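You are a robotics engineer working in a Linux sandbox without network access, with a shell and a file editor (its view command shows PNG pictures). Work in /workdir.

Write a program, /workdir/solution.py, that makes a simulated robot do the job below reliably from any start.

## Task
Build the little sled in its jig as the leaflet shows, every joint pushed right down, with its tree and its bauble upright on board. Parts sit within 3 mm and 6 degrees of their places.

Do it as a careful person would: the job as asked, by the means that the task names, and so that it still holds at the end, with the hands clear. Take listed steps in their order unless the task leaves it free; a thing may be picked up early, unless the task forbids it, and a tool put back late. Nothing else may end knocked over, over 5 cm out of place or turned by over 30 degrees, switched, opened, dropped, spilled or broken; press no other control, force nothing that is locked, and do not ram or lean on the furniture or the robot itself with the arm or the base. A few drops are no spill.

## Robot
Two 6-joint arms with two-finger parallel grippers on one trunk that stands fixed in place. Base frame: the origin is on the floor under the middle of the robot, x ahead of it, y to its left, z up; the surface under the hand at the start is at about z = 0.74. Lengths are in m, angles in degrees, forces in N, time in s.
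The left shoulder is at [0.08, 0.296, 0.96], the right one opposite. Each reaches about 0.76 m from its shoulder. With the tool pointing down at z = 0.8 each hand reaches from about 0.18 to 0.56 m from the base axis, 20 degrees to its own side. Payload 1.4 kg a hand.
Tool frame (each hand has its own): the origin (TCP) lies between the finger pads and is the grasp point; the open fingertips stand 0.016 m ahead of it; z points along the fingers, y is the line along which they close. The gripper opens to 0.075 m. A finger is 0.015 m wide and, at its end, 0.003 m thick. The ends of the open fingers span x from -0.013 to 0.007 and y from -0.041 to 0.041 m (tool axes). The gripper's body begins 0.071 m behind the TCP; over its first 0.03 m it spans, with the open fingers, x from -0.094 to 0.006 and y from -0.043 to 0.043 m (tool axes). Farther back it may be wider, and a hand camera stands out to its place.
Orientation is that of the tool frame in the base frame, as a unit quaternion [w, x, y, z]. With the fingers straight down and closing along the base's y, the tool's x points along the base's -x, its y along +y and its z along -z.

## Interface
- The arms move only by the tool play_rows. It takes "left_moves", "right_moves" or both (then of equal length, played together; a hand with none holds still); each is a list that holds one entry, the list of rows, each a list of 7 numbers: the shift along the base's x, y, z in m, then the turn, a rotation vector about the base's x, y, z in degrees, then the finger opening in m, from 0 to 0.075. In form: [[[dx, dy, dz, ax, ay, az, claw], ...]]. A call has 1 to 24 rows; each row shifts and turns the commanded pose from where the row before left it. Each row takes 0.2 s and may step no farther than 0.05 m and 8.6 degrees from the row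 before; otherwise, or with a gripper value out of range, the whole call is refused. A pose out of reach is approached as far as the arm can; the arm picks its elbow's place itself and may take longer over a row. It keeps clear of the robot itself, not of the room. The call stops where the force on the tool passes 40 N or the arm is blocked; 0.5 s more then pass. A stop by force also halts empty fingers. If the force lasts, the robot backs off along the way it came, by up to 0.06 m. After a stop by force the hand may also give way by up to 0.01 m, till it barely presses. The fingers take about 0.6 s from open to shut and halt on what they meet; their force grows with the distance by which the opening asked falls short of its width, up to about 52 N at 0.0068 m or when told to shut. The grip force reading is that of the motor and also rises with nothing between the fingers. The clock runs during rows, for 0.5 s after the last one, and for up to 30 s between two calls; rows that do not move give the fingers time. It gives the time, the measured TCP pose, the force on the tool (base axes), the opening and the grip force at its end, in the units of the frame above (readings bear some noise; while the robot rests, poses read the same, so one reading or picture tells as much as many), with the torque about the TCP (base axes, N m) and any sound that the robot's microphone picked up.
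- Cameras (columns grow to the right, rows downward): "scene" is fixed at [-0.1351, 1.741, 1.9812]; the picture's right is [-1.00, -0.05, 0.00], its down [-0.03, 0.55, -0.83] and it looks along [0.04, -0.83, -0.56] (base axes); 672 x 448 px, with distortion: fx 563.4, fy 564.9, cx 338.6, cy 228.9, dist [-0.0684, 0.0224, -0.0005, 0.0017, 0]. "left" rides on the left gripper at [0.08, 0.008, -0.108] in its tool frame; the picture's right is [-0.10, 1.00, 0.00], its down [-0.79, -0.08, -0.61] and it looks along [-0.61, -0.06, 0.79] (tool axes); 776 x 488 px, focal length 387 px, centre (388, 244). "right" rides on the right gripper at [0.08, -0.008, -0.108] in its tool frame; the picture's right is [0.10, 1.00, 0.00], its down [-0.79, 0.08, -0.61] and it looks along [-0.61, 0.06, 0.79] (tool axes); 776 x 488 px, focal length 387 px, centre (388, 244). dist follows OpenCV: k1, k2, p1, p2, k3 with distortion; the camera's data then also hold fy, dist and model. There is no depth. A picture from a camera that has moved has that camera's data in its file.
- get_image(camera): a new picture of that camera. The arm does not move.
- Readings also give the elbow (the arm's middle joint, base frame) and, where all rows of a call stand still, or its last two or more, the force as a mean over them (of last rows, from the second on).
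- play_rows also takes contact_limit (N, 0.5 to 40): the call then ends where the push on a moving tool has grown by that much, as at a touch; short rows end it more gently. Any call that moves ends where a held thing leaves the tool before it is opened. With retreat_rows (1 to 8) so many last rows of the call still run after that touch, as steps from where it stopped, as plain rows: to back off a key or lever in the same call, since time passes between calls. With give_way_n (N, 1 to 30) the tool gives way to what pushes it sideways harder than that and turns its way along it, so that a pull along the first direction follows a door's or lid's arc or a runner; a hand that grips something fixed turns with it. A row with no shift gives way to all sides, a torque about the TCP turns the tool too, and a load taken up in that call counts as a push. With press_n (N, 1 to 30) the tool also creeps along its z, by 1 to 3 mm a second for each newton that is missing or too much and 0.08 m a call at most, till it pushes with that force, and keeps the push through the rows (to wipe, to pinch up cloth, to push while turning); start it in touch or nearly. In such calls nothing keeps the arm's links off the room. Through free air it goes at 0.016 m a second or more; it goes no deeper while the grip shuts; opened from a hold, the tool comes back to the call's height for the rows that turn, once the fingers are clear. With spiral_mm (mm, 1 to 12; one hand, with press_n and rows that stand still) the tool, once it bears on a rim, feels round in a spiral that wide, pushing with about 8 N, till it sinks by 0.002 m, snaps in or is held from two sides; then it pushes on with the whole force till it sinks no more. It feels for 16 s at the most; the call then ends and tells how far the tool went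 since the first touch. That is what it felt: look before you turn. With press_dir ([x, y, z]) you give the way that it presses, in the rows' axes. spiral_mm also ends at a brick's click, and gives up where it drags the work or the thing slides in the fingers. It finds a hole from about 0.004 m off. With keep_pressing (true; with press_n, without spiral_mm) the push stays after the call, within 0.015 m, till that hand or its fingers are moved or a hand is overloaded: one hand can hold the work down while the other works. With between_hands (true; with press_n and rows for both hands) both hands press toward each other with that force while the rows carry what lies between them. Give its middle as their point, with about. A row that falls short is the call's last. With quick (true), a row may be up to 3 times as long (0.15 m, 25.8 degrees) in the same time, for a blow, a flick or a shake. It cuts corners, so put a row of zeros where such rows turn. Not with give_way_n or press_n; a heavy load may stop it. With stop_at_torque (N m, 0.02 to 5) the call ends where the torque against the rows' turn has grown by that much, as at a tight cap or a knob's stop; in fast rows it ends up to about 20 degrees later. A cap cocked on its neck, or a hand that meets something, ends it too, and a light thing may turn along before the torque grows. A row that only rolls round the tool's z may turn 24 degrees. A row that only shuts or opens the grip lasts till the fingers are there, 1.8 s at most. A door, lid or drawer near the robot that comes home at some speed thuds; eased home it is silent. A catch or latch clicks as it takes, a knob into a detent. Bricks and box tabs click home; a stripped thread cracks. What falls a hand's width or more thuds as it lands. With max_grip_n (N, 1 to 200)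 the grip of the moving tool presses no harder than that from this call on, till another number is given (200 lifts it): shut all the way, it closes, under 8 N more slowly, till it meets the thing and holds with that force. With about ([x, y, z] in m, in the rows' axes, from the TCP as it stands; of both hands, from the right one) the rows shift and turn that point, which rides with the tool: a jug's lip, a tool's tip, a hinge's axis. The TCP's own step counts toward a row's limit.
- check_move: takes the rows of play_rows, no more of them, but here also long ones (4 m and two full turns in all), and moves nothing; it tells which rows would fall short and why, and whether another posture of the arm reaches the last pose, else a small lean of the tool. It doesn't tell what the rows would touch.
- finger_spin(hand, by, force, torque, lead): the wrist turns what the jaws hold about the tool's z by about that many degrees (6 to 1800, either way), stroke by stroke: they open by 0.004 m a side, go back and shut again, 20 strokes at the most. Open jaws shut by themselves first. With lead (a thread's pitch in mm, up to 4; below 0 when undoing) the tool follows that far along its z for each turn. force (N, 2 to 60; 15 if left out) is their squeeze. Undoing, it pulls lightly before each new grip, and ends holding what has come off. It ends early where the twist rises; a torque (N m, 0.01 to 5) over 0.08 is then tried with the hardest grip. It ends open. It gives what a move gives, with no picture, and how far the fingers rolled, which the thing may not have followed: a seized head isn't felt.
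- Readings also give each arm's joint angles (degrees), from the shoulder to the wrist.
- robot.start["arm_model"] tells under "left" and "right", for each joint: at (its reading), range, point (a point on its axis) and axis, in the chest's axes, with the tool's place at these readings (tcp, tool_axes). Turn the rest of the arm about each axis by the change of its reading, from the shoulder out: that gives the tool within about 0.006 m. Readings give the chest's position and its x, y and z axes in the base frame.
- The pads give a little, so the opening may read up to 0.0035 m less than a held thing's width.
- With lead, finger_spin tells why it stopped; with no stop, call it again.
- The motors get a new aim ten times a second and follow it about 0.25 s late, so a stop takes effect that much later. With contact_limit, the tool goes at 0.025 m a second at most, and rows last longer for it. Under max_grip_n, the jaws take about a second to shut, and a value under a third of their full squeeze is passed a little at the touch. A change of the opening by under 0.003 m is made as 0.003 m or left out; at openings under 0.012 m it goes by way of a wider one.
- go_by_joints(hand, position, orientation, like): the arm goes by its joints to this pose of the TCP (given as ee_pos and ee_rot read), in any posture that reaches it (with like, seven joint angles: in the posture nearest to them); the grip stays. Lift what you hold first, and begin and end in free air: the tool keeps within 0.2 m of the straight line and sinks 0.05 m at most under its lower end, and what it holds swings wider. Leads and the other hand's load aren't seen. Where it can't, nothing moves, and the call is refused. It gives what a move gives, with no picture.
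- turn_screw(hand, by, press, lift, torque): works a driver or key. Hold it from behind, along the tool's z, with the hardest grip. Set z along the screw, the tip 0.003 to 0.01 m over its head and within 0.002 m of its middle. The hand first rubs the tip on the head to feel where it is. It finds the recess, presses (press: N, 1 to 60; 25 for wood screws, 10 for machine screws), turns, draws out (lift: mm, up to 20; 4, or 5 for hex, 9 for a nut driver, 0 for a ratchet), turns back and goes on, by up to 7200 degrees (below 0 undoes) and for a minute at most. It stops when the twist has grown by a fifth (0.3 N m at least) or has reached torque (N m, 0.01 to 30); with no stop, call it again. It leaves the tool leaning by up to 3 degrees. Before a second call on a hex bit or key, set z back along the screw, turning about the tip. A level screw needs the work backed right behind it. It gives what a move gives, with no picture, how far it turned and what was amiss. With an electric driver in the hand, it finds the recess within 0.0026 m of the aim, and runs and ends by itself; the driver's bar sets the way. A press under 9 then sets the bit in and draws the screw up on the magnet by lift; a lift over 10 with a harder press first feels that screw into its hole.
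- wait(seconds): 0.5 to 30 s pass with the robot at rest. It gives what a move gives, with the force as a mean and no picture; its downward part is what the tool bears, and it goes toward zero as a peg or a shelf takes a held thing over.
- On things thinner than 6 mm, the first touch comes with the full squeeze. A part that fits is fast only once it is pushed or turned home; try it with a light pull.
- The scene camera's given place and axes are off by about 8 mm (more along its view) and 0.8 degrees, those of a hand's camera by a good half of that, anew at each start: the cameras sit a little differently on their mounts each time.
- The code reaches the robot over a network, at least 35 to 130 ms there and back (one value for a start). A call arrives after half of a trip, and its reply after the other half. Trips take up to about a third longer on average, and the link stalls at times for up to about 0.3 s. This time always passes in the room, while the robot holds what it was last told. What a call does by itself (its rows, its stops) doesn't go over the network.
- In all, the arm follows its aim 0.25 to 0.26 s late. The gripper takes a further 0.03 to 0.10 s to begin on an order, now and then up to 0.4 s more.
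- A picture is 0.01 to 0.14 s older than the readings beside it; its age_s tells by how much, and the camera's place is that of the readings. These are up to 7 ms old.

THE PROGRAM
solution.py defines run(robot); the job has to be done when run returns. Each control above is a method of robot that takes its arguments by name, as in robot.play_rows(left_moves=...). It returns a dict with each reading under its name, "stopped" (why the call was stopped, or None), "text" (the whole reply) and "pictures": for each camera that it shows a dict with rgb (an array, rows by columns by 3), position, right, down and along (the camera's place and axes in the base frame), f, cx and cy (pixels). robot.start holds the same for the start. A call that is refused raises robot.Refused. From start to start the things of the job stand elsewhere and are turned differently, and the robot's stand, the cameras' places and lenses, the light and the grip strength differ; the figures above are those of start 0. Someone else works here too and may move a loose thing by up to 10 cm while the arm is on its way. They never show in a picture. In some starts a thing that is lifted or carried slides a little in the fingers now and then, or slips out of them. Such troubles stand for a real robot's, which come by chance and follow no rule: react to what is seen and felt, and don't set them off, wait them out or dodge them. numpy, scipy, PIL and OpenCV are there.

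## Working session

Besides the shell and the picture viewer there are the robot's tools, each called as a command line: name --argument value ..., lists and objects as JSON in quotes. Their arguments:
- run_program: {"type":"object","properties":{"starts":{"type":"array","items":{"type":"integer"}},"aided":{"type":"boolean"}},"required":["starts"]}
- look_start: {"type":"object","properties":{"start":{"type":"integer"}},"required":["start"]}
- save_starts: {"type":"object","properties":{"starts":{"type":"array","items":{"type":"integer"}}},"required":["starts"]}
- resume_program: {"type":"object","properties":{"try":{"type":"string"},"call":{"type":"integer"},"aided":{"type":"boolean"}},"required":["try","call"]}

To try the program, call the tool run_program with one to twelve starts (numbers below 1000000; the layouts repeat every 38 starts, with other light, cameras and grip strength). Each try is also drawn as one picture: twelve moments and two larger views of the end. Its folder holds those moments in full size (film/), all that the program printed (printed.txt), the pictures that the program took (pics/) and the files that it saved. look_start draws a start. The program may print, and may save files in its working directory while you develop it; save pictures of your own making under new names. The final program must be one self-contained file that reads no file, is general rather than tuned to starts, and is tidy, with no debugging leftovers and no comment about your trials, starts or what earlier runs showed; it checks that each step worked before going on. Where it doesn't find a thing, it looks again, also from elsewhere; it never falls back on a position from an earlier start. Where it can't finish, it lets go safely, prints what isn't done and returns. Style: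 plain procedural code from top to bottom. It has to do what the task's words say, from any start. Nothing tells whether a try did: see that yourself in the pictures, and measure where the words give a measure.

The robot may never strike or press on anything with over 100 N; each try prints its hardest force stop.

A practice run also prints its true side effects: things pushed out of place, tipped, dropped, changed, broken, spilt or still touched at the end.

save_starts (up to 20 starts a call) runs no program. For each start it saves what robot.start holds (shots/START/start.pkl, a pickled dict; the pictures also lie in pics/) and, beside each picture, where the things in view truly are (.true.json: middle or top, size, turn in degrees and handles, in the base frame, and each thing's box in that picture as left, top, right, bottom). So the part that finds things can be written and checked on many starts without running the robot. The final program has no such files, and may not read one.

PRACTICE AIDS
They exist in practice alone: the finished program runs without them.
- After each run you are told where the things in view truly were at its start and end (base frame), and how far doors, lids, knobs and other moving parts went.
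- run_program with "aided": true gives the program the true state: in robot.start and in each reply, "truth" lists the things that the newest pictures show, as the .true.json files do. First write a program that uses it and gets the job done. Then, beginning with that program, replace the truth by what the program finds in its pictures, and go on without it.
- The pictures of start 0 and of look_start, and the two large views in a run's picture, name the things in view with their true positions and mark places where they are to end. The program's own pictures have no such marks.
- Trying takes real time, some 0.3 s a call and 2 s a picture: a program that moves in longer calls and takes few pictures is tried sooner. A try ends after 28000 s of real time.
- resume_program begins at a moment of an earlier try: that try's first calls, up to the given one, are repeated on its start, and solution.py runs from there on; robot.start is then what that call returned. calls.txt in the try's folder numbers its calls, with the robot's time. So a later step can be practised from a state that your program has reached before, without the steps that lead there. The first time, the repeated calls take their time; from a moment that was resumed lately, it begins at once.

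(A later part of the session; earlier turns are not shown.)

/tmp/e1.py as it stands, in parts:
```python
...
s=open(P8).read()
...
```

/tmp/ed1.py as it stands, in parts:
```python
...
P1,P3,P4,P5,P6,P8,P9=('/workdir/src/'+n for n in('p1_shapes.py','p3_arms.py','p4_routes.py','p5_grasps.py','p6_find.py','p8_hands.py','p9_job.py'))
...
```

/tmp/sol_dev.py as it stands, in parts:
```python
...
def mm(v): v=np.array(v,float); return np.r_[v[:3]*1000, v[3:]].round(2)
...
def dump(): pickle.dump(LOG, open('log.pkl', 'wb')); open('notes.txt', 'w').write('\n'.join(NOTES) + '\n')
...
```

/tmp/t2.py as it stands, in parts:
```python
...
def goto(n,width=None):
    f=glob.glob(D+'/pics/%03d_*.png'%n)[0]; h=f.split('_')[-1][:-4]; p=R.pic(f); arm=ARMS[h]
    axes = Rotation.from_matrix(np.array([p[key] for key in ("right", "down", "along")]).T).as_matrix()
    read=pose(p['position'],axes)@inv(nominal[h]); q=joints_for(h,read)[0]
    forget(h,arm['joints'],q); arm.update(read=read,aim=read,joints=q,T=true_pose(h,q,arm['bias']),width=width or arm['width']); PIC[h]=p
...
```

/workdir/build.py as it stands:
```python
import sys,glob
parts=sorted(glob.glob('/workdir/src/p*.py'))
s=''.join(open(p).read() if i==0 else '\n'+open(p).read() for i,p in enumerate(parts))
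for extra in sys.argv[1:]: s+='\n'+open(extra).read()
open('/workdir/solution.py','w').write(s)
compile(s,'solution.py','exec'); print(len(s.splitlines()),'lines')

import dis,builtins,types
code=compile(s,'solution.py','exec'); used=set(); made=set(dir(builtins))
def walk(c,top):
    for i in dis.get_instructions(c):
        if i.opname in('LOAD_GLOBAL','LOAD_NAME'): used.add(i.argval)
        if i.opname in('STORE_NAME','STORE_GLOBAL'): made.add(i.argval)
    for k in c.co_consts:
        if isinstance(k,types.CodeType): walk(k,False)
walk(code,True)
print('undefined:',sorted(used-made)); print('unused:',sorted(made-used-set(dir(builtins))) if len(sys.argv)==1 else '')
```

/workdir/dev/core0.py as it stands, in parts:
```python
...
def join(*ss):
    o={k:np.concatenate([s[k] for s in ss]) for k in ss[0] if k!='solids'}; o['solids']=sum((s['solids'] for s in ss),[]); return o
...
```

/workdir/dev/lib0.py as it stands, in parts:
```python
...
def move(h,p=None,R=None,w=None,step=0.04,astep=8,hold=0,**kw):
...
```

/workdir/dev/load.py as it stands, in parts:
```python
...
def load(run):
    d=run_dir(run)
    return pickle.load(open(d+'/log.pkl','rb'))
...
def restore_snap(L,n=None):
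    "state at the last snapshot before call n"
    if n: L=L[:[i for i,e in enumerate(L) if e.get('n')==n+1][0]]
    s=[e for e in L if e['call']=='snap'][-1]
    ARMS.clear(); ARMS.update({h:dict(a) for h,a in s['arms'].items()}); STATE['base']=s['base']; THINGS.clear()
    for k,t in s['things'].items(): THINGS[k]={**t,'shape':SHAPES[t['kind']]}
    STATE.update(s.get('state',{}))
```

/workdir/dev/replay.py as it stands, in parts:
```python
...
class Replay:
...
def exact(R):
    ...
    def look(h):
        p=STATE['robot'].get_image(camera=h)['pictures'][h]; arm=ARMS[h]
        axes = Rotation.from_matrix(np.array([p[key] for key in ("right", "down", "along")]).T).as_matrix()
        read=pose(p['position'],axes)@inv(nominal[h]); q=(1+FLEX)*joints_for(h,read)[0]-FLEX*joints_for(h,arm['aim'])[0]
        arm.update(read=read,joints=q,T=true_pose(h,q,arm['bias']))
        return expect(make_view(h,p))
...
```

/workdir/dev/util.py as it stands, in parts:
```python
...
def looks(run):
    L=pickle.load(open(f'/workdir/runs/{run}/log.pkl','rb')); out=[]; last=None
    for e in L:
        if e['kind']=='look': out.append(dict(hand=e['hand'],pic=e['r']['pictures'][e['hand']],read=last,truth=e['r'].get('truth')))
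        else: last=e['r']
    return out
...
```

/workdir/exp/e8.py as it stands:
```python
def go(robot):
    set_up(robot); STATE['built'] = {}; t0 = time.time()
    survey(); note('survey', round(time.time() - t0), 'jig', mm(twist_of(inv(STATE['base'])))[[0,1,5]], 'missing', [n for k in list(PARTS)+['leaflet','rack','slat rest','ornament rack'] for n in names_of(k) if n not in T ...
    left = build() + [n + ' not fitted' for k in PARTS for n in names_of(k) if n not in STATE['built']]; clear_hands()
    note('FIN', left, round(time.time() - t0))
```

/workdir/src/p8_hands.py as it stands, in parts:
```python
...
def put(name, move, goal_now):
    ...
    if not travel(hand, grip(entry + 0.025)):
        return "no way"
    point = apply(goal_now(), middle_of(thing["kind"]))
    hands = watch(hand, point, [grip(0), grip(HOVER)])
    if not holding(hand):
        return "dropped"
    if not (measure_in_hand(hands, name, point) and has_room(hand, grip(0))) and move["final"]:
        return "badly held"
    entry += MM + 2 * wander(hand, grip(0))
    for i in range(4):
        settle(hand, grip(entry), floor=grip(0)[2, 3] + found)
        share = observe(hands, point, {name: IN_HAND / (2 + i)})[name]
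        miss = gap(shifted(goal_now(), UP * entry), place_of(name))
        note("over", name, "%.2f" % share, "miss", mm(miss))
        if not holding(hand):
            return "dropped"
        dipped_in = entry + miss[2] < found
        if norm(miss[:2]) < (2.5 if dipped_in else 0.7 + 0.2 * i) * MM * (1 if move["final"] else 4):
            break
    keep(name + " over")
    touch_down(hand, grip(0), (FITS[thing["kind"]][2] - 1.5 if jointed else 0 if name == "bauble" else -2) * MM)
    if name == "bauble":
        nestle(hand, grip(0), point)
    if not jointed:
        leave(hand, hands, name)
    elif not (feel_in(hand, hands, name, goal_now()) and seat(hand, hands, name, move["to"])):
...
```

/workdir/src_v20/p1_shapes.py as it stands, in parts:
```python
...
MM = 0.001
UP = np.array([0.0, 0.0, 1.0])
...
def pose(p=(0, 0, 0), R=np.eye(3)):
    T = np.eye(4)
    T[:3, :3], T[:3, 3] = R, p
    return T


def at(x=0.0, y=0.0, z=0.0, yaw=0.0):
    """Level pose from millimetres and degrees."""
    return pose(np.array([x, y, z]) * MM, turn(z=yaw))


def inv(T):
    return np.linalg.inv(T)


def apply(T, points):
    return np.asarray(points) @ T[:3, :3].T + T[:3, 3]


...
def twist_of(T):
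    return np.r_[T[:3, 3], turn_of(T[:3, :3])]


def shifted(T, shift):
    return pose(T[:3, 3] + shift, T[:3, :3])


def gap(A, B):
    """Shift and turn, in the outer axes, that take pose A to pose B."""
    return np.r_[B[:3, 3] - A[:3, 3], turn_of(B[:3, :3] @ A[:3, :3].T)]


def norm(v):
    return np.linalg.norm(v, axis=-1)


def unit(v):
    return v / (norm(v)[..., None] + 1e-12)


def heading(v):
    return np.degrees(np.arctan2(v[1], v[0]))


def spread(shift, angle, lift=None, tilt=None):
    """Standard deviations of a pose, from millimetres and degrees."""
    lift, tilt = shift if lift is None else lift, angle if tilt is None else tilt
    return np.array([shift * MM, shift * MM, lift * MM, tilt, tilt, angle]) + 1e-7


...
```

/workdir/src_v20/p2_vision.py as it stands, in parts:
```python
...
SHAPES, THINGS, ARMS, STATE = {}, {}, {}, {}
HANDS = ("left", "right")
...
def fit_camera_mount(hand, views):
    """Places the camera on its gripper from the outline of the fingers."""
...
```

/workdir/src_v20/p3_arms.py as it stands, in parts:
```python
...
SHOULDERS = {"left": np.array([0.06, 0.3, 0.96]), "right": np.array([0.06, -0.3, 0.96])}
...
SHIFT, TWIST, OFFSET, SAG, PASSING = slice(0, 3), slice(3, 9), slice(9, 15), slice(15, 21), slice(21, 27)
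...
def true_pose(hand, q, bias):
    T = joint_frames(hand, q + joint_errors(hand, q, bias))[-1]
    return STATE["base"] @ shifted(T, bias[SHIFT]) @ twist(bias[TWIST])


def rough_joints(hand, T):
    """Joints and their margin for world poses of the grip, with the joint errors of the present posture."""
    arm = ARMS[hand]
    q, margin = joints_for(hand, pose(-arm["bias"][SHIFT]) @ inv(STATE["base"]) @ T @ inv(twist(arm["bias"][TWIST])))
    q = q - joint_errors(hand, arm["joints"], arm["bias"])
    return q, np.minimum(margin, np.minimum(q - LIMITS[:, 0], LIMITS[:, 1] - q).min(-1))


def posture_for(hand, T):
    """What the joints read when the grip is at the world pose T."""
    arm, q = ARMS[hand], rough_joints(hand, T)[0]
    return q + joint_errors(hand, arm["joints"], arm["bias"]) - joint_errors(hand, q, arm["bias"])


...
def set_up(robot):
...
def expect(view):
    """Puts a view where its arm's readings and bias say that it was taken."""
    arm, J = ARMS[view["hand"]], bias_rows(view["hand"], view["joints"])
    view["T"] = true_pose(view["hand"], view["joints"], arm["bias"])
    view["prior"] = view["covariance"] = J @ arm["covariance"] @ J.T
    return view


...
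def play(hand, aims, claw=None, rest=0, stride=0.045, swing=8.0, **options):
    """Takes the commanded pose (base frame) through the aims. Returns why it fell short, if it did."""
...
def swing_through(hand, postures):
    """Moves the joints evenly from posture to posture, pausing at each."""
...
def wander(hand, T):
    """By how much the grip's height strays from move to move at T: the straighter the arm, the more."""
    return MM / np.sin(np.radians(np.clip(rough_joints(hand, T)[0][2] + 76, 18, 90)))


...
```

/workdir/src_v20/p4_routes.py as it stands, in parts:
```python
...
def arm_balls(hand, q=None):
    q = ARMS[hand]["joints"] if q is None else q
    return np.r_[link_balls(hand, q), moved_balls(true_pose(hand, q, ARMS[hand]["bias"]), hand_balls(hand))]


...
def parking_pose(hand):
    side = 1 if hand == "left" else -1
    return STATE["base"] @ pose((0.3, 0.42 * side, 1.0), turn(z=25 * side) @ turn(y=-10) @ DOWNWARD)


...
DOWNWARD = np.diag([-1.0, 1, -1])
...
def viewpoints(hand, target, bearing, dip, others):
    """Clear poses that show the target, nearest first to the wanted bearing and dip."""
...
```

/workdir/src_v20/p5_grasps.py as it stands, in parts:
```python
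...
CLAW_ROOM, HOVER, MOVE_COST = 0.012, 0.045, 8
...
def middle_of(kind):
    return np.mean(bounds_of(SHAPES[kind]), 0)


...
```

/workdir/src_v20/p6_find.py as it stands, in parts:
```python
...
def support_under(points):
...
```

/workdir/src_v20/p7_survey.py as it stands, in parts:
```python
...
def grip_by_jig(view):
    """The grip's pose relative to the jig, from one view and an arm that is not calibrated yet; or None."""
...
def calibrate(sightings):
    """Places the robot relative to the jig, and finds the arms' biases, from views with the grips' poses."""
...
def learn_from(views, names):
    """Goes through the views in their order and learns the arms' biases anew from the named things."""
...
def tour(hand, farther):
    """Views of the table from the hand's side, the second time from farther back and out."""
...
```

```bash
cd /workdir && sed -n '41,112p' runs/086_start2009/calls.txt | awk '{printf "%s:%s:%s  ",$1,$2,substr($4,1,1)}'; echo; cat >> /tmp/t2.py <<'E'
point=apply(at(-2.5)@place,middle_of('runner'))
def desc(T):
    C=T@ARMS['right']['camera']; d=point-C[:3,3]; return np.round([heading(d),np.degrees(np.arcsin(-unit(d)[2])),norm(d)*1000],1), rough_joints('right',T)[0].round(0)
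print('actual',desc(ARMS['right']['T']))
poses=[G,shifted(G,UP*HOVER)]
busy = np.concatenate([arm_balls('left', posture_for('left', T)) for T in poses]); busy[:,3]+=0.015
natural = heading(point - apply(STATE["base"], SHOULDERS['right']))
bearing = natural + 0.6 * ((heading(poses[0][:, 1]) - natural + 90) % 180 - 90)
for T in islice(viewpoints('right',point,bearing,33,busy),4): print(desc(T))
goto(107); print('107',desc(ARMS['right']['T']))
goto(106); print('106',mm(twist_of(ARMS['left']['T']@pose(R=DOWNWARD))))
restore_snap(L,55); print('dev',desc(ARMS['right']['T']))
E
python3 /tmp/t2.py | tail -26;  sed -n '/^def path_is_clear/,/^def travel/p' src/p4*.py
```

```text
41:81.6:p  42:82.7:p  43:84.1:p  44:87.2:p  45:92.7:p  46:93.6:p  47:93.7:g  48:93.9:g  49:100.6:p  50:102.7:p  51:102.9:g  52:103.1:g  53:107.7:p  54:108.8:p  55:109.0:g  56:109.1:g  57:110.6:p  58:111.6:p  59:112.7:p  60:113.7:p  61:114.8:p  62:115.8:p  63:117.2:p  64:118.8:p  65:119.9:p  66:121.3:p  67:121.4:g  68:121.6:g  69:123.7:p  70:125.0:p  71:125.1:g  72:126.7:p  73:127.7:p  74:127.8:g  75:129.1:p  76:130.1:p  77:130.3:g  78:131.6:p  79:132.6:p  80:133.7:p  81:135.9:p  82:137.0:p  83:138.2:p  84:142.5:p  85:145.7:p  86:151.2:p  87:152.2:p  88:152.4:g  89:152.6:g  90:159.2:p  91:161.3:p  92:161.4:g  93:161.6:g  94:166.4:p  95:167.5:p  96:168.6:p  97:169.6:p  98:170.7:p  99:171.7:p  100:172.8:p  101:172.9:g  102:173.1:g  103:174.6:p  104:175.6:p  105:176.6:p  106:178.3:p  107:179.9:p  108:181.0:p  109:182.4:p  110:182.6:g  111:182.8:g  112:184.9:p  
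True
0 held runner 1 0.92 [-0.3 0.1 -0.4 -0.3 -0.3 -0.0]
[ 49.59 -40.07  47.1   -0.25  -4.63  -0.04] True
jig 14.6 [ 0. -0.  0.  0. -0. -0.]
leaflet 39.0 [185.6  111.01  -0.16  -0.21   0.01   0.2 ]
rack 39.0 [-10.08 210.73   0.34   0.13   0.03   0.98]
ornament rack 39.0 [  51.99 -199.9    -0.31    0.14   -0.32    0.11]
wide slat 39.0 [-113.71 -167.7    13.12   -0.39   -0.05    9.94]
narrow slat 1 39.0 [-123.64 -108.66   12.85   -0.4    -0.05   10.01]
narrow slat 2 39.0 [-103.48 -226.69   12.74   -0.59   -0.07    9.99]
slat rest 39.0 [-113.4  -168.27    0.72    0.18   -0.46    9.49]
runner 2 39.0 [ -6.86 170.97   3.86   0.1   -0.06   0.83]
backrest 39.0 [ 54.22 253.92   3.9   -0.09   0.1    1.01]
bearer 1 39.0 [-172.1    58.37    0.36    0.3    -0.53    5.14]
bearer 2 39.0 [69.87 92.8   0.1  -0.25  0.29 89.68]
tow bar 39.0 [ -69.91 -363.64    6.69   -0.3    -0.46  106.66]
bauble 39.0 [ 154.67 -173.06   22.33    0.63   -1.24  -11.01]
tree 39.0 [ 173.12 -275.39   -0.74   -0.05   -1.63   -0.17]
actual (array([ 87.7,  30.1, 344.1]), array([ 32.,  19.,   9.,  36.,  31., -47.]))
(array([ 73.6,  33. , 390. ]), array([ 36.,   1.,  22.,  32.,  23., -30.]))
(array([ 58.6,  33. , 390. ]), array([49., -5., 30., 26.,  7., -7.]))
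(array([ 88.6,  33. , 390. ]), array([ 28.,  14.,   6.,  47.,  34., -54.]))
(array([ 73.6,  43. , 390. ]), array([ 43.,  12.,  -1.,  52.,  15., -28.]))
107 (array([ 72.7,  30.9, 400.4]), array([ 35.,  -1.,  26.,  31.,  22., -30.]))
106 [ 49.06 -38.99  80.83  -0.12 -19.86  -0.12]
dev (array([ 75.6,  32. , 387.6]), array([ 35.,   3.,  22.,  32.,  24., -32.]))
def path_is_clear(hand, postures, others, caution):
    """Whether an even swing through the postures keeps off the room, the arm itself and the given balls.
    Where it passes close to something, it is looked at in finer steps."""
    knots = np.r_[0, np.cumsum(abs(np.diff(postures, axis=0)).max(1) + 1e-6)]
    samples, carried, bias = np.r_[np.arange(0, knots[-1], 2.5), knots], hand_balls(hand), ARMS[hand]["bias"]
    for _ in range(2):
        samples = np.unique(samples)
        steps = np.array([np.interp(samples, knots, angles) for angles in np.transpose(postures)]).T
        links = np.array([link_balls(hand, q) for q in steps])
        hands = moved_balls(np.array([true_pose(hand, q, bias) for q in steps]), carried)
        room = clearance(np.concatenate([links[:, 9:], hands], 1))
        way = np.r_[0, np.cumsum(norm(np.diff(hands[:, 0, :3], axis=0)))]
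        need = np.minimum(room[0] + 0.15 * way, room[-1] + 0.15 * (way[-1] - way)).clip(0, PATH_GAP) * caution - 2 * MM
        if (room < np.minimum(need, room[0] - 2 * MM + 0.05 * way)).any():
            return False
        close = np.minimum(room[:-1], room[1:]) < 0.018
        samples = np.r_[samples, np.linspace(samples[:-1], samples[1:], 7)[1:-1, close].ravel()]
    for limit, gaps in ((0.005, [ball_gap(a[:9], b[::3]) for a, b in zip(links, hands)]),
                        (ARM_GAP, [ball_gap(np.r_[a, b[::3]], others) for a, b in zip(links, hands)])):
        if min(gaps) < min(limit, gaps[0] - MM, max(gaps[-1] - MM, limit - 0.01)):
            return False
    return True


def raised(hand, T, lift):
    """The posture for T lifted by so much. Where that is out of reach, the hand falls short or the wrist gives way."""
    q = posture_for(hand, shifted(T, UP * lift))
    q += max(LIMITS[2, 0] + 5 - q[2], 0) * np.array([0, -0.49, 1, -0.51, 0, 0])
    return q.clip(LIMITS[:, 0] + 2, LIMITS[:, 1] - 2)


def route(hand, T, others):
    """Postures that take the hand to T without touching anything, or None."""
    arm, dice = ARMS[hand], np.random.default_rng(0)
    start, end = arm["joints"], posture_for(hand, T)
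    if ball_gap(arm_balls(hand, end), others) < ARM_GAP - 0.012:
        return None
    ways = [[]]
    for height in (0.12, 0.17, 0.22, 0.28):
        ways.append([raised(hand, pose_, height - pose_[2, 3]) for pose_ in (arm["T"], T) if pose_[2, 3] < height])
    for _ in range(25):
        way = ways[dice.integers(2, 5)]
        via = (start + end) / 2 + dice.normal(0, 12, 6) + (0, -25, 10, 0, 0, 0)
        ways.append(way[:1] + [via.clip(LIMITS[:, 0] + 5, LIMITS[:, 1] - 5)] + way[1:])
    for caution, some in ((1, ways[:5]), (0.7, ways), (0.35, ways[:12])):
        for way in some:
            if path_is_clear(hand, [start, *way, end], others, caution):
                return [*way, end]
    return None


def parking_pose(hand):
    side = 1 if hand == "left" else -1
    return STATE["base"] @ pose((0.3, 0.42 * side, 1.0), turn(z=25 * side) @ turn(y=-10) @ DOWNWARD)


def draw_back(hand):
    """Moves a hand that has come too near the other arm straight away from it, if there is room."""
    mine, others = arm_balls(hand), arm_balls(other_than(hand))
    nearness = np.exp(-(cdist(mine[:, :3], others[:, :3]) - mine[:, 3:] - others[:, 3]) / 0.015)
    way = unit(nearness.sum(1) @ mine[:, :3] - nearness.sum(0) @ others[:, :3])
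    T = shifted(ARMS[hand]["T"], 0.04 * unit(np.r_[way[:2], max(way[2], 0)]))
    if clearance(moved_balls(T, hand_balls(hand))) > 0.005:
        glide(hand, T)


def travel(hand, T, may_park=True):
```

```bash
cd /workdir && sed -n 1,84p src/p7*.py; sed -n '/^def grip_by_jig/,/^def /p' src/p6*.py
```

```text
# ---------------------------------------------------------------- taking stock

PARTS = {"runner": 2, "bearer": 2, "wide slat": 1, "narrow slat": 2, "backrest": 1, "tow bar": 1,
         "tree": 1, "bauble": 1}
FIXED = spread(0, 0)


def grip_by_jig(view):
    """The grip's pose relative to the jig, from one view and an arm that is not calibrated yet; or None."""
    poses = poses_to_try("jig", [study(view)], table_grid(0.012), 6)
    guesses = [T @ flip for T in best_poses("jig", poses, [view], 7 * MM, 4, spread(8, 4, 12, 2))
               for flip in (at(), at(-6, yaw=180)) if (T @ flip)[0, 0] > 0]
    quality, T = best_of(*[judge("jig", "jig", T, [view], spread(30, 6), WIDE) for T in guesses])
    if quality < 0.8:
        return None
    add_thing("jig", "jig", T, FIXED)
    fit([view], ["jig"], WIDE)
    del THINGS["jig"]
    return inv(T) @ view["T"]


def calibrate(sightings):
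    """Places the robot relative to the jig, and finds the arms' biases, from views with the grips' poses."""
    size = PASSING.start

    def misses(x):
        STATE["base"] = inv(pose((x[0], x[1], TABLE), turn(z=x[2])))
        for i, hand in enumerate(HANDS):
            ARMS[hand]["bias"] = np.r_[x[3 + i * size:][:size], np.zeros(6)] * BIAS_SD
        errors = [twist_of(inv(true_pose(view["hand"], view["joints"], ARMS[view["hand"]]["bias"])) @ T)
                  / spread(1.5, 0.4) for view, T in sightings]
        return np.concatenate([x[3:], *errors])

    view, T = sightings[0]
    jig = inv(STATE["base"]) @ view["T"] @ inv(T)
    guess = np.r_[jig[:2, 3], heading(jig[:, 0]), np.zeros(2 * size)]
    misses(least_squares(misses, guess, x_scale="jac", max_nfev=15).x)
    add_thing("jig", "jig", at(), FIXED)


def learn_from(views, names):
    """Goes through the views in their order and learns the arms' biases anew from the named things."""
    for hand, arm in ARMS.items():
        arm["covariance"], last = np.diag(BIAS_SD ** 2), arm["joints"]
        mine = [view for view in views if view["hand"] == hand]
        for view in sorted(mine, key=lambda v: -len(edges_in_sight(v, "jig", {"jig": at()}, {})[0])):
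            forget(hand, last, view["joints"])
            last, result = view["joints"], fit([expect(view)], names, WIDE)
            count = sum(n for _, n in result.values())
            if count > 80 and sum(share * n for share, n in result.values()) > 0.7 * count:
                learn(view)
            else:
                expect(view)
        forget(hand, last, arm["joints"])
        arm["T"] = true_pose(hand, arm["joints"], arm["bias"])


def names_of(kind):
    return [kind if PARTS.get(kind, 1) == 1 else f"{kind} {i + 1}" for i in range(PARTS.get(kind, 1))]


def seats_of(kind):
    seats = [THINGS[holder]["T"] @ seat for holder, seat in SEATS.get(kind, ()) if holder in THINGS]
    return np.array(seats).reshape(-1, 4, 4)


def guess_on_table(name, kind, views, spots):
    """Looks for a thing in its holder's seats, then on the table at the spots."""
    guess = guess_among(name, kind, views, seats_of(kind))
    if guess[0] * GOOD.get(kind, 0.65) > 0.78:
        return guess
    if kind not in ("bauble", "wide slat", "narrow slat") or "slat rest" not in THINGS:
        spots = spots[support_under(spots) == 0]
    return best_of(guess, guess_among(name, kind, views, poses_to_try(kind, views, spots, 12 if kind == "tree" else 6)))


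def guess_askew(name, kind, views, spots):
    """Looks for a part that has come to lie on other things or leans on them."""
    poses = np.concatenate([poses_to_try(kind, views, spots[::2] + UP * height, 12)
                            for height in (0.008, 0.017, 0.035, 0.065)])
    return guess_among(name, kind, views, poses, 5 * MM, 6, spread(5, 6, 6, 12), spread(5, 6))
```

```bash
cd /workdir && cat > /tmp/t3.py <<'E'
exec(open('/workdir/dev/replay.py').read()); L=load((87,2009))
R=Replay(L,'/workdir/runs/086_start2009'); set_up(R); exact(R)
views = [look(hand) for hand in HANDS]
for hand in HANDS:
    play(hand, [], claw=CLAW_ROOM, rest=1); swing_through(hand, [posture_for(hand, parking_pose(hand))])
for hand in HANDS:
    c=ARMS[hand]['camera']; views += tour(hand, False); print(fit_camera_mount(hand, [view for view in views if view["hand"] == hand][::2]), mm(twist_of(inv(c)@ARMS[hand]['camera'])))
rng=np.random.default_rng(int(sys.argv[1])); J0=[v['joints'] for v in views]
_b=best_of
def best_of(*a):
    global Q; r=_b(*a); Q=r[0]; return r
for rep in range(5):
    out=[]
    for v,j in zip(views,J0):
        v['joints']=j+rng.normal(0,0.04,6)
        T=grip_by_jig(expect(v))
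        out.append('%s%.2f'%(v['hand'][0],Q)+('' if T is None else str(mm(twist_of(v['T']@inv(T)))[[0,1,2,5]].round().astype(int)).replace('  ',' ')))
    print(' '.join(out),flush=True)
E
export OMP_NUM_THREADS=1; (python3 /tmp/t3.py 1 > /tmp/o1 &  python3 /tmp/t3.py 2 > /tmp/o2; wait); cat /tmp/o1 /tmp/o2
```

```text
0.9260667110616978 [ 2.49 -5.08  3.02  0.12 -0.03 -0.6 ]
0.974111440279369 [-4.67  0.38  1.23  0.42  0.14 -0.07]
l0.98[430 179  2  0] r0.98[421 193  7 -1] l0.98[426 186 -4  0] l0.99[431 186 -4  0] l0.40 l0.25 l0.98[429 166  1  0] l0.42 r0.93[474 185 -6  8] r0.97[424 185 -5  1] r0.00 r0.98[429 195  5  0] r0.98[426 191  7  0] r0.99[422 189  7  0]
l0.98[431 178  3  0] r0.98[421 193  7  0] l0.98[427 187 -3  0] l0.99[428 186 -4  0] l0.41 l0.24 l0.98[430 169  0  0] l0.99[424 169  0  0] r0.93[463 182 -5  4] r0.97[433 187 -5  0] r0.00 r0.98[435 194  4 -1] r0.98[427 192  7  0] r0.99[422 190  7 -1]
l0.98[431 177  3  0] r0.98[422 193  7 -1] l0.98[425 186 -5  0] l0.99[429 186 -3  0] l0.41 l0.22 l0.98[428 168  0  0] l0.42 r0.87[462 185 -7  3] r0.97[432 185 -5  0] r0.00 r0.98[429 193  7  0] r0.98[426 193  8  0] r0.99[425 190  8 -1]
l0.99[431 177  3  0] r0.98[420 194  6  0] l0.98[426 185 -4  0] l0.99[432 186 -2  0] l0.35 l0.25 l0.98[429 166  1  0] l0.42 r0.87[463 186 -7  3] r0.97[435 188 -6  0] r0.00 r0.98[426 191  8  0] r0.98[427 191  8  0] r0.99[424 190  7  0]
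l0.98[431 178  3  0] r0.98[421 194  7  0] l0.98[428 186 -4  0] l0.99[431 188 -2  0] l0.34 l0.25 l0.98[429 167  0  0] l0.42 r0.93[467 184 -6  6] r0.97[425 184 -5  1] r0.00 r0.98[431 193  6  0] r0.98[427 191  7  0] r0.99[424 189  7 -1]
0.9260667110616978 [ 2.49 -5.08  3.02  0.12 -0.03 -0.6 ]
0.974111440279369 [-4.67  0.38  1.23  0.42  0.14 -0.07]
l0.98[432 180  3  0] r0.98[420 195  4  0] l0.98[424 185 -5  0] l0.99[431 186 -3  0] l0.40 l0.19 l0.98[429 168  0  0] l0.99[423 170  0  0] r0.94[440 187 -8  1] r0.97[425 188 -6  1] r0.00 r0.98[436 195  3 -1] r0.98[427 190  6  0] r0.99[424 190  8 -1]
l0.99[430 178  2  0] r0.98[421 196  7  0] l0.98[427 185 -3  0] l0.99[431 188 -2  0] l0.36 l0.25 l0.98[429 167  0  0] l0.99[422 172 -2  0] r0.93[457 183 -3  2] r0.97[433 188 -5  0] r0.00 r0.98[429 192  8  0] r0.98[426 191  7  0] r0.99[423 191  6  0]
l0.98[430 179  2  0] r0.98[421 193  7  0] l0.98[426 185 -4  0] l0.99[431 188 -3  0] l0.41 l0.24 l0.98[430 167  0  0] l0.42 r0.86[474 181 -3  2] r0.97[425 185 -5  1] r0.00 r0.98[431 193  6  0] r0.98[427 191  7  0] r0.99[425 190  8 -1]
l0.98[431 178  3  0] r0.98[421 193  7  0] l0.98[426 186 -3  0] l0.99[428 186 -3  0] l0.40 l0.23 l0.98[428 168  0  0] l0.99[426 168  1  0] r0.87[475 182 -4  2] r0.97[435 189 -6  0] r0.00 r0.98[431 192  6  0] r0.98[426 192  7  0] r0.99[423 191  6  0]
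l0.98[429 179  2  0] r0.98[421 193  7  0] l0.98[424 186 -5  0] l0.99[431 187 -4  0] l0.41 l0.25 l0.98[429 168  0  0] l0.42 r0.93[474 185 -7  8] r0.97[433 187 -6  0] r0.00 r0.97[431 192  7  0] r0.98[429 193  8 -1] r0.99[422 190  8  0]
```

```bash
cd /workdir && sed -i '/^for rep in/,$d' /tmp/t3.py && cat >> /tmp/t3.py <<'E'
import copy
A0=copy.deepcopy(ARMS); B0=STATE['base']; sets=[]
for rep in range(8):
    S=[]
    for i,(v,j) in enumerate(zip(views,J0)):
        v['joints']=j+rng.normal(0,0.04,6)
        T=grip_by_jig(expect(v)); v['joints']=j
        if T is not None: S.append((i,T,v['T'],v['covariance']))
    sets.append(S)
for v in views: v.pop('colours',None)
pickle.dump((A0,B0,views,sets),open('/tmp/sight%s.pkl'%sys.argv[1],'wb'))
E
export OMP_NUM_THREADS=1; (python3 /tmp/t3.py 1 > /tmp/o1 &  python3 /tmp/t3.py 2 > /tmp/o2; wait)
cat > /tmp/t4.py <<'E'
exec(open('/workdir/dev/replay.py').read()); import copy
A,T,B=pickle.load(open('/tmp/s2009.pkl','rb')); ARMS.update(A); STATE['base']=B
q=np.array([ 35.,  -1.,  26.,  31.,  22., -30.]); ref=true_pose('right',q,ARMS['right']['bias'])
A0,B0,views,sets=pickle.load(open('/tmp/sight%s.pkl'%sys.argv[1],'rb'))
for S in sets:
    ARMS.update(copy.deepcopy(A0)); STATE['base']=B0; THINGS.clear()
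    for i,T,VT,C in S: views[i].update(T=VT,covariance=C)
    calibrate([(views[i],T) for i,T,_,_ in S]); a=mm(gap(ref,true_pose('right',q,ARMS['right']['bias']))).round(1)
    learn_from(views,['jig']); print(len(S),a,mm(gap(ref,true_pose('right',q,ARMS['right']['bias']))).round(1),flush=True)
E
(python3 /tmp/t4.py 1 > /tmp/o1 &  python3 /tmp/t4.py 2 > /tmp/o2; wait); cat /tmp/o1 /tmp/o2
```

```text
10 [ 5.9 16.6  4.3 -1.2 -5.8 -3.8] [14.4 11.5  4.  -2.3 -5.3 -1.8]
11 [ 2.2  6.3  4.2 -1.  -3.7 -2.1] [-6.2 -0.1  1.2 -1.6 -2.6 -0.6]
10 [ 1.1  4.9  4.9 -1.  -3.4 -1.8] [-7.9 -2.2  1.1 -1.5 -2.5 -0.5]
10 [ 0.3  3.6  5.  -1.  -3.3 -1.7] [-8.9 -3.4  0.9 -1.5 -2.4 -0.5]
10 [ 4.3 10.7  3.5 -1.1 -4.5 -2.7] [ 6.3  7.4  1.1 -1.8 -3.5 -1. ]
10 [ 0.9  3.8  5.7 -0.9 -3.2 -1.6] [-5.2  0.3  2.3 -1.2 -2.2 -0.5]
10 [-3.4 -2.4  5.2 -0.8 -2.3 -1.1] [-1.6 -0.4  4.6 -0.2 -1.  -0.4]
10 [ 0.9  3.4  3.6 -0.9 -3.  -1.6] [-8.6 -4.5 -0.1 -1.5 -2.2 -0.5]
11 [-7.  -6.  10.   0.  -1.6 -0.8] [-7.4 -4.   6.2  0.1 -0.4 -0. ]
11 [-1.2 -0.3  3.9 -0.8 -2.5 -1.3] [-12.   -8.5  -0.4  -1.4  -1.9  -0.4]
10 [ 0.1  3.8  3.8 -1.  -3.2 -1.7] [ 0.7  0.9  1.3 -1.2 -2.4 -0.7]
11 [ 0.3  1.3  4.8 -1.  -2.9 -1.4] [-10.1  -5.9   0.2  -1.4  -2.1  -0.4]
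10 [ 8.6 16.7  4.1 -1.3 -5.8 -3.7] [16.9 11.8  3.6 -2.3 -5.4 -1.8]
9 [ -7.6 -12.4   3.7  -0.2  -0.3  -0.2] [ -7.6 -10.1   2.8   0.2   0.3   0.1]
11 [ 1.   3.8  6.  -0.9 -3.2 -1.6] [ 0.9  1.   2.4 -1.2 -2.5 -0.7]
10 [ 3.3  4.7  5.3 -0.9 -3.1 -1.6] [ 3.1  1.8  1.8 -1.2 -2.4 -0.7]
```

```bash
cd /workdir && cat /tmp/ed1.py | head -20; python3 - <<'E'
exec(open('/tmp/ed1.py').read())
P7='/workdir/src/p7_survey.py'
rep(P7,'''from views with the grips' poses."""
    size = PASSING.start
''','''from views with the grips' poses.
    A view that shows little of the jig, or disagrees with the others, counts for little."""
    size = PASSING.start
    weights = [inv(np.linalg.cholesky(4 * view["covariance"] + np.diag(spread(1.5, 0.4) ** 2)))
               for view, _ in sightings]
''')
rep(P7,'''        errors = [twist_of(inv(true_pose(view["hand"], view["joints"], ARMS[view["hand"]]["bias"])) @ T)
                  / spread(1.5, 0.4) for view, T in sightings]
        return np.concatenate([x[3:], *errors])
''','''        errors = [weight @ twist_of(inv(true_pose(view["hand"], view["joints"], ARMS[view["hand"]]["bias"])) @ T)
                  for weight, (view, T) in zip(weights, sightings)]
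        return np.concatenate([x[3:], *[error / (1 + error @ error / 9) ** 0.35 for error in errors]])
''')
E
export OMP_NUM_THREADS=1; (python3 /tmp/t4.py 1 > /tmp/o1 &  python3 /tmp/t4.py 2 > /tmp/o2; wait); cat /tmp/o1 /tmp/o2
```

```text
exec(open('/workdir/dev/ed.py').read())
P1,P3,P4,P5,P6,P8,P9=('/workdir/src/'+n for n in('p1_shapes.py','p3_arms.py','p4_routes.py','p5_grasps.py','p6_find.py','p8_hands.py','p9_job.py'))
def rep(f,a,b):
    s=open(f).read(); assert s.count(a)==1,(f,a,s.count(a)); open(f,'w').write(s.replace(a,b))
def fn(f,name,src):
    import re
    s=open(f).read(); m=re.search(r'^def %s\(.*?(?=^\S|\Z)'%name,s,re.S|re.M); assert m,name
    tail='\n\n\n' if m.end()<len(s) else '\n'
    open(f,'w').write(s[:m.start()]+src.strip('\n')+tail+s[m.end():])
10 [ 1.4 -9.3 -6.5 -0.   0.8  0.2] [ 0.8 -9.1 -3.8  0.   0.7  0.2]
11 [ 1.4 -9.4 -6.7 -0.1  0.8  0.2] [ 0.7 -9.1 -3.9  0.   0.7  0.2]
10 [ 1.4 -9.3 -6.8 -0.1  0.8  0.2] [ 0.7 -9.1 -3.9  0.   0.7  0.2]
10 [ 1.4 -9.3 -6.8 -0.1  0.8  0.2] [ 0.7 -9.1 -3.9  0.   0.7  0.2]
10 [ 1.4 -9.2 -6.8 -0.1  0.8  0.2] [ 0.7 -9.1 -4.   0.   0.7  0.2]
10 [ 1.4 -9.2 -6.8 -0.1  0.8  0.2] [ 0.7 -9.  -4.   0.   0.7  0.2]
10 [ 1.2 -9.3 -6.6 -0.1  0.7  0.2] [ 0.6 -9.  -3.8  0.   0.7  0.2]
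10 [ 1.4 -9.2 -6.7 -0.1  0.8  0.2] [ 0.7 -9.  -3.9  0.   0.7  0.2]
11 [ 1.4 -9.4 -5.6  0.1  0.7  0.2] [ 0.4 -9.2 -3.4  0.   0.7  0.2]
11 [ 1.3 -9.4 -6.6 -0.1  0.7  0.2] [ 0.6 -9.1 -3.9  0.   0.7  0.2]
10 [ 1.4 -9.2 -6.8 -0.1  0.8  0.2] [ 0.7 -9.  -4.   0.   0.7  0.2]
11 [ 1.4 -9.4 -6.8 -0.1  0.8  0.2] [ 0.7 -9.1 -3.9  0.   0.7  0.2]
10 [ 1.6 -9.3 -6.4 -0.   0.8  0.2] [ 0.8 -9.2 -3.8  0.   0.7  0.2]
9 [ 2.  -9.4 -6.2 -0.   0.8  0.2] [ 0.9 -9.2 -4.   0.   0.7  0.2]
11 [ 1.4 -9.4 -6.8 -0.1  0.8  0.2] [ 0.7 -9.1 -3.9  0.   0.7  0.2]
10 [ 1.6 -9.3 -6.8 -0.1  0.8  0.2] [ 0.8 -9.1 -4.   0.   0.7  0.2]
```

```bash
cd /workdir && ls -d runs/07[4-9]* runs/08[7-9]* | tr '\n' ' '; ls runs/07[4-9]*/log.pkl | wc -l; cat > /tmp/t5.py <<'E'
exec(open('/workdir/dev/replay.py').read()); import copy
new=calibrate; src=open('/workdir/src_v20/p7_survey.py').read(); exec(src[src.index('def calibrate'):src.index('def learn_from')]); old=calibrate
dirs=sorted(glob.glob('/workdir/runs/07[479]_*')+glob.glob('/workdir/runs/087_*'))[::-1][int(sys.argv[1])::2]
for d in dirs:
    if not os.path.exists(d+'/log.pkl') or not os.path.exists(d+'/pics/000_left.png'): continue
    L=pickle.load(open(d+'/log.pkl','rb')); THINGS.clear()
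    R=Replay(L,d); set_up(R); look=_look
    views = [look(hand) for hand in HANDS]
    for hand in HANDS:
        play(hand, [], claw=CLAW_ROOM, rest=1); swing_through(hand, [posture_for(hand, parking_pose(hand))])
    for hand in HANDS:
        views += tour(hand, False); fit_camera_mount(hand, [view for view in views if view["hand"] == hand][::2])
    S=[(v,grip_by_jig(expect(v))) for v in views]; S=[(v,T,v['T'],v['covariance']) for v,T in S if T is not None]
    A0=copy.deepcopy(ARMS); B0=STATE['base']
    snaps=[e for e in L if e['call']=='snap'][30:130:6]
    out=[]
    for f in (old,new):
        ARMS.update(copy.deepcopy(A0)); STATE['base']=B0; THINGS.clear()
        for v,T,VT,C in S: v.update(T=VT,covariance=C)
        f([(v,T) for v,T,_,_ in S]); learn_from(views,['jig'])
        for h in HANDS:
            E=np.array([gap(s['arms'][h]['T']@s['arms'][h]['camera'],true_pose(h,s['arms'][h]['joints'],ARMS[h]['bias'])@ARMS[h]['camera']) for s in snaps])
            out.append('%4.1fmm %.2f°'%(np.mean(norm(E[:,:3]))*1000,np.mean(norm(E[:,3:]))))
    print(d[-14:],len(S),'old',*out[:2],'| new',*out[2:],flush=True)
E
export OMP_NUM_THREADS=1; (timeout 560 python3 /tmp/t5.py 0 > /tmp/o1 2>&1 &  timeout 560 python3 /tmp/t5.py 1 > /tmp/o2 2>&1; wait); cat /tmp/o1 /tmp/o2
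```

```text
runs/074_start1007 runs/074_start1019 runs/074_start1024 runs/074_start1028 runs/074_start1029 runs/074_start1034 runs/074_start1037 runs/074_start1078 runs/075_start1078 runs/076_start1078 runs/077_start1019 runs/077_start1057 runs/077_start1116 runs/077_start1138 runs/077_start1152 runs/077_start1154 runs/078_start1154 runs/079_start1095 runs/079_start1190 runs/079_start1192 runs/079_start1230 runs/087_start2009 8
/087_start2009 11 old  3.1mm 0.26° 18.4mm 1.45° | new  3.9mm 0.27°  4.4mm 0.82°
/079_start1192 9 old  5.6mm 0.33°  3.3mm 0.92° | new  4.5mm 0.27°  2.7mm 0.96°
/079_start1095 5 old  3.3mm 1.22°  3.0mm 0.74° | new  3.4mm 1.24°  3.2mm 0.71°
/079_start1230 8 old  4.5mm 0.25°  2.7mm 0.95° | new  4.0mm 0.33°  2.9mm 0.96°
/079_start1190 12 old  6.1mm 0.69°  7.0mm 1.16° | new  6.1mm 0.62°  3.4mm 1.35°
```

```bash
cd /workdir && grep -n "def support_under" -A12 src/p6*.py; df -h /workdir | tail -1; du -sh runs
```

```text
169:def support_under(points):
170-    height = np.zeros(len(points))
171-    for name, top in HOLDERS.items():
172-        if name in THINGS:
173-            local, (low, high) = apply(inv(THINGS[name]["T"]), points), bounds_of(SHAPES[name])
174-            height[((local > low) & (local < high))[:, :2].all(1)] = top * MM
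175-    return height
176-
177-
178-def rests_to_try(kind):
179-    if kind == "bauble":
180-        return [(BALL, turn()), (BALL + 12.5, turn())]
181-    if kind in ("wide slat", "narrow slat"):
/dev/vda        252G  9.2G   72G  12% /
6.1G	runs
```

```bash
cd /workdir && python3 - <<'E'
exec(open('/tmp/ed1.py').read())
rep(P8,'''    entry += MM + 2 * wander(hand, grip(0))
''','''    entry += MM + 2 * wander(hand, grip(0))
    leeway = MM if move["final"] or support_under(point[None])[0] else 4 * MM
''')
rep(P8,'''* MM * (1 if move["final"] else 4):''','''* leeway:''')
E
grep -n "HOLDERS =" src/*.py; cp -r src src_v21; python3 build.py dev/aid.py exp/e8.py
```

```text
src/p6_find.py:8:HOLDERS = {"jig": 16, "rack": 11, "slat rest": 13, "ornament rack": 16}
2594 lines
undefined: []
unused: 
```

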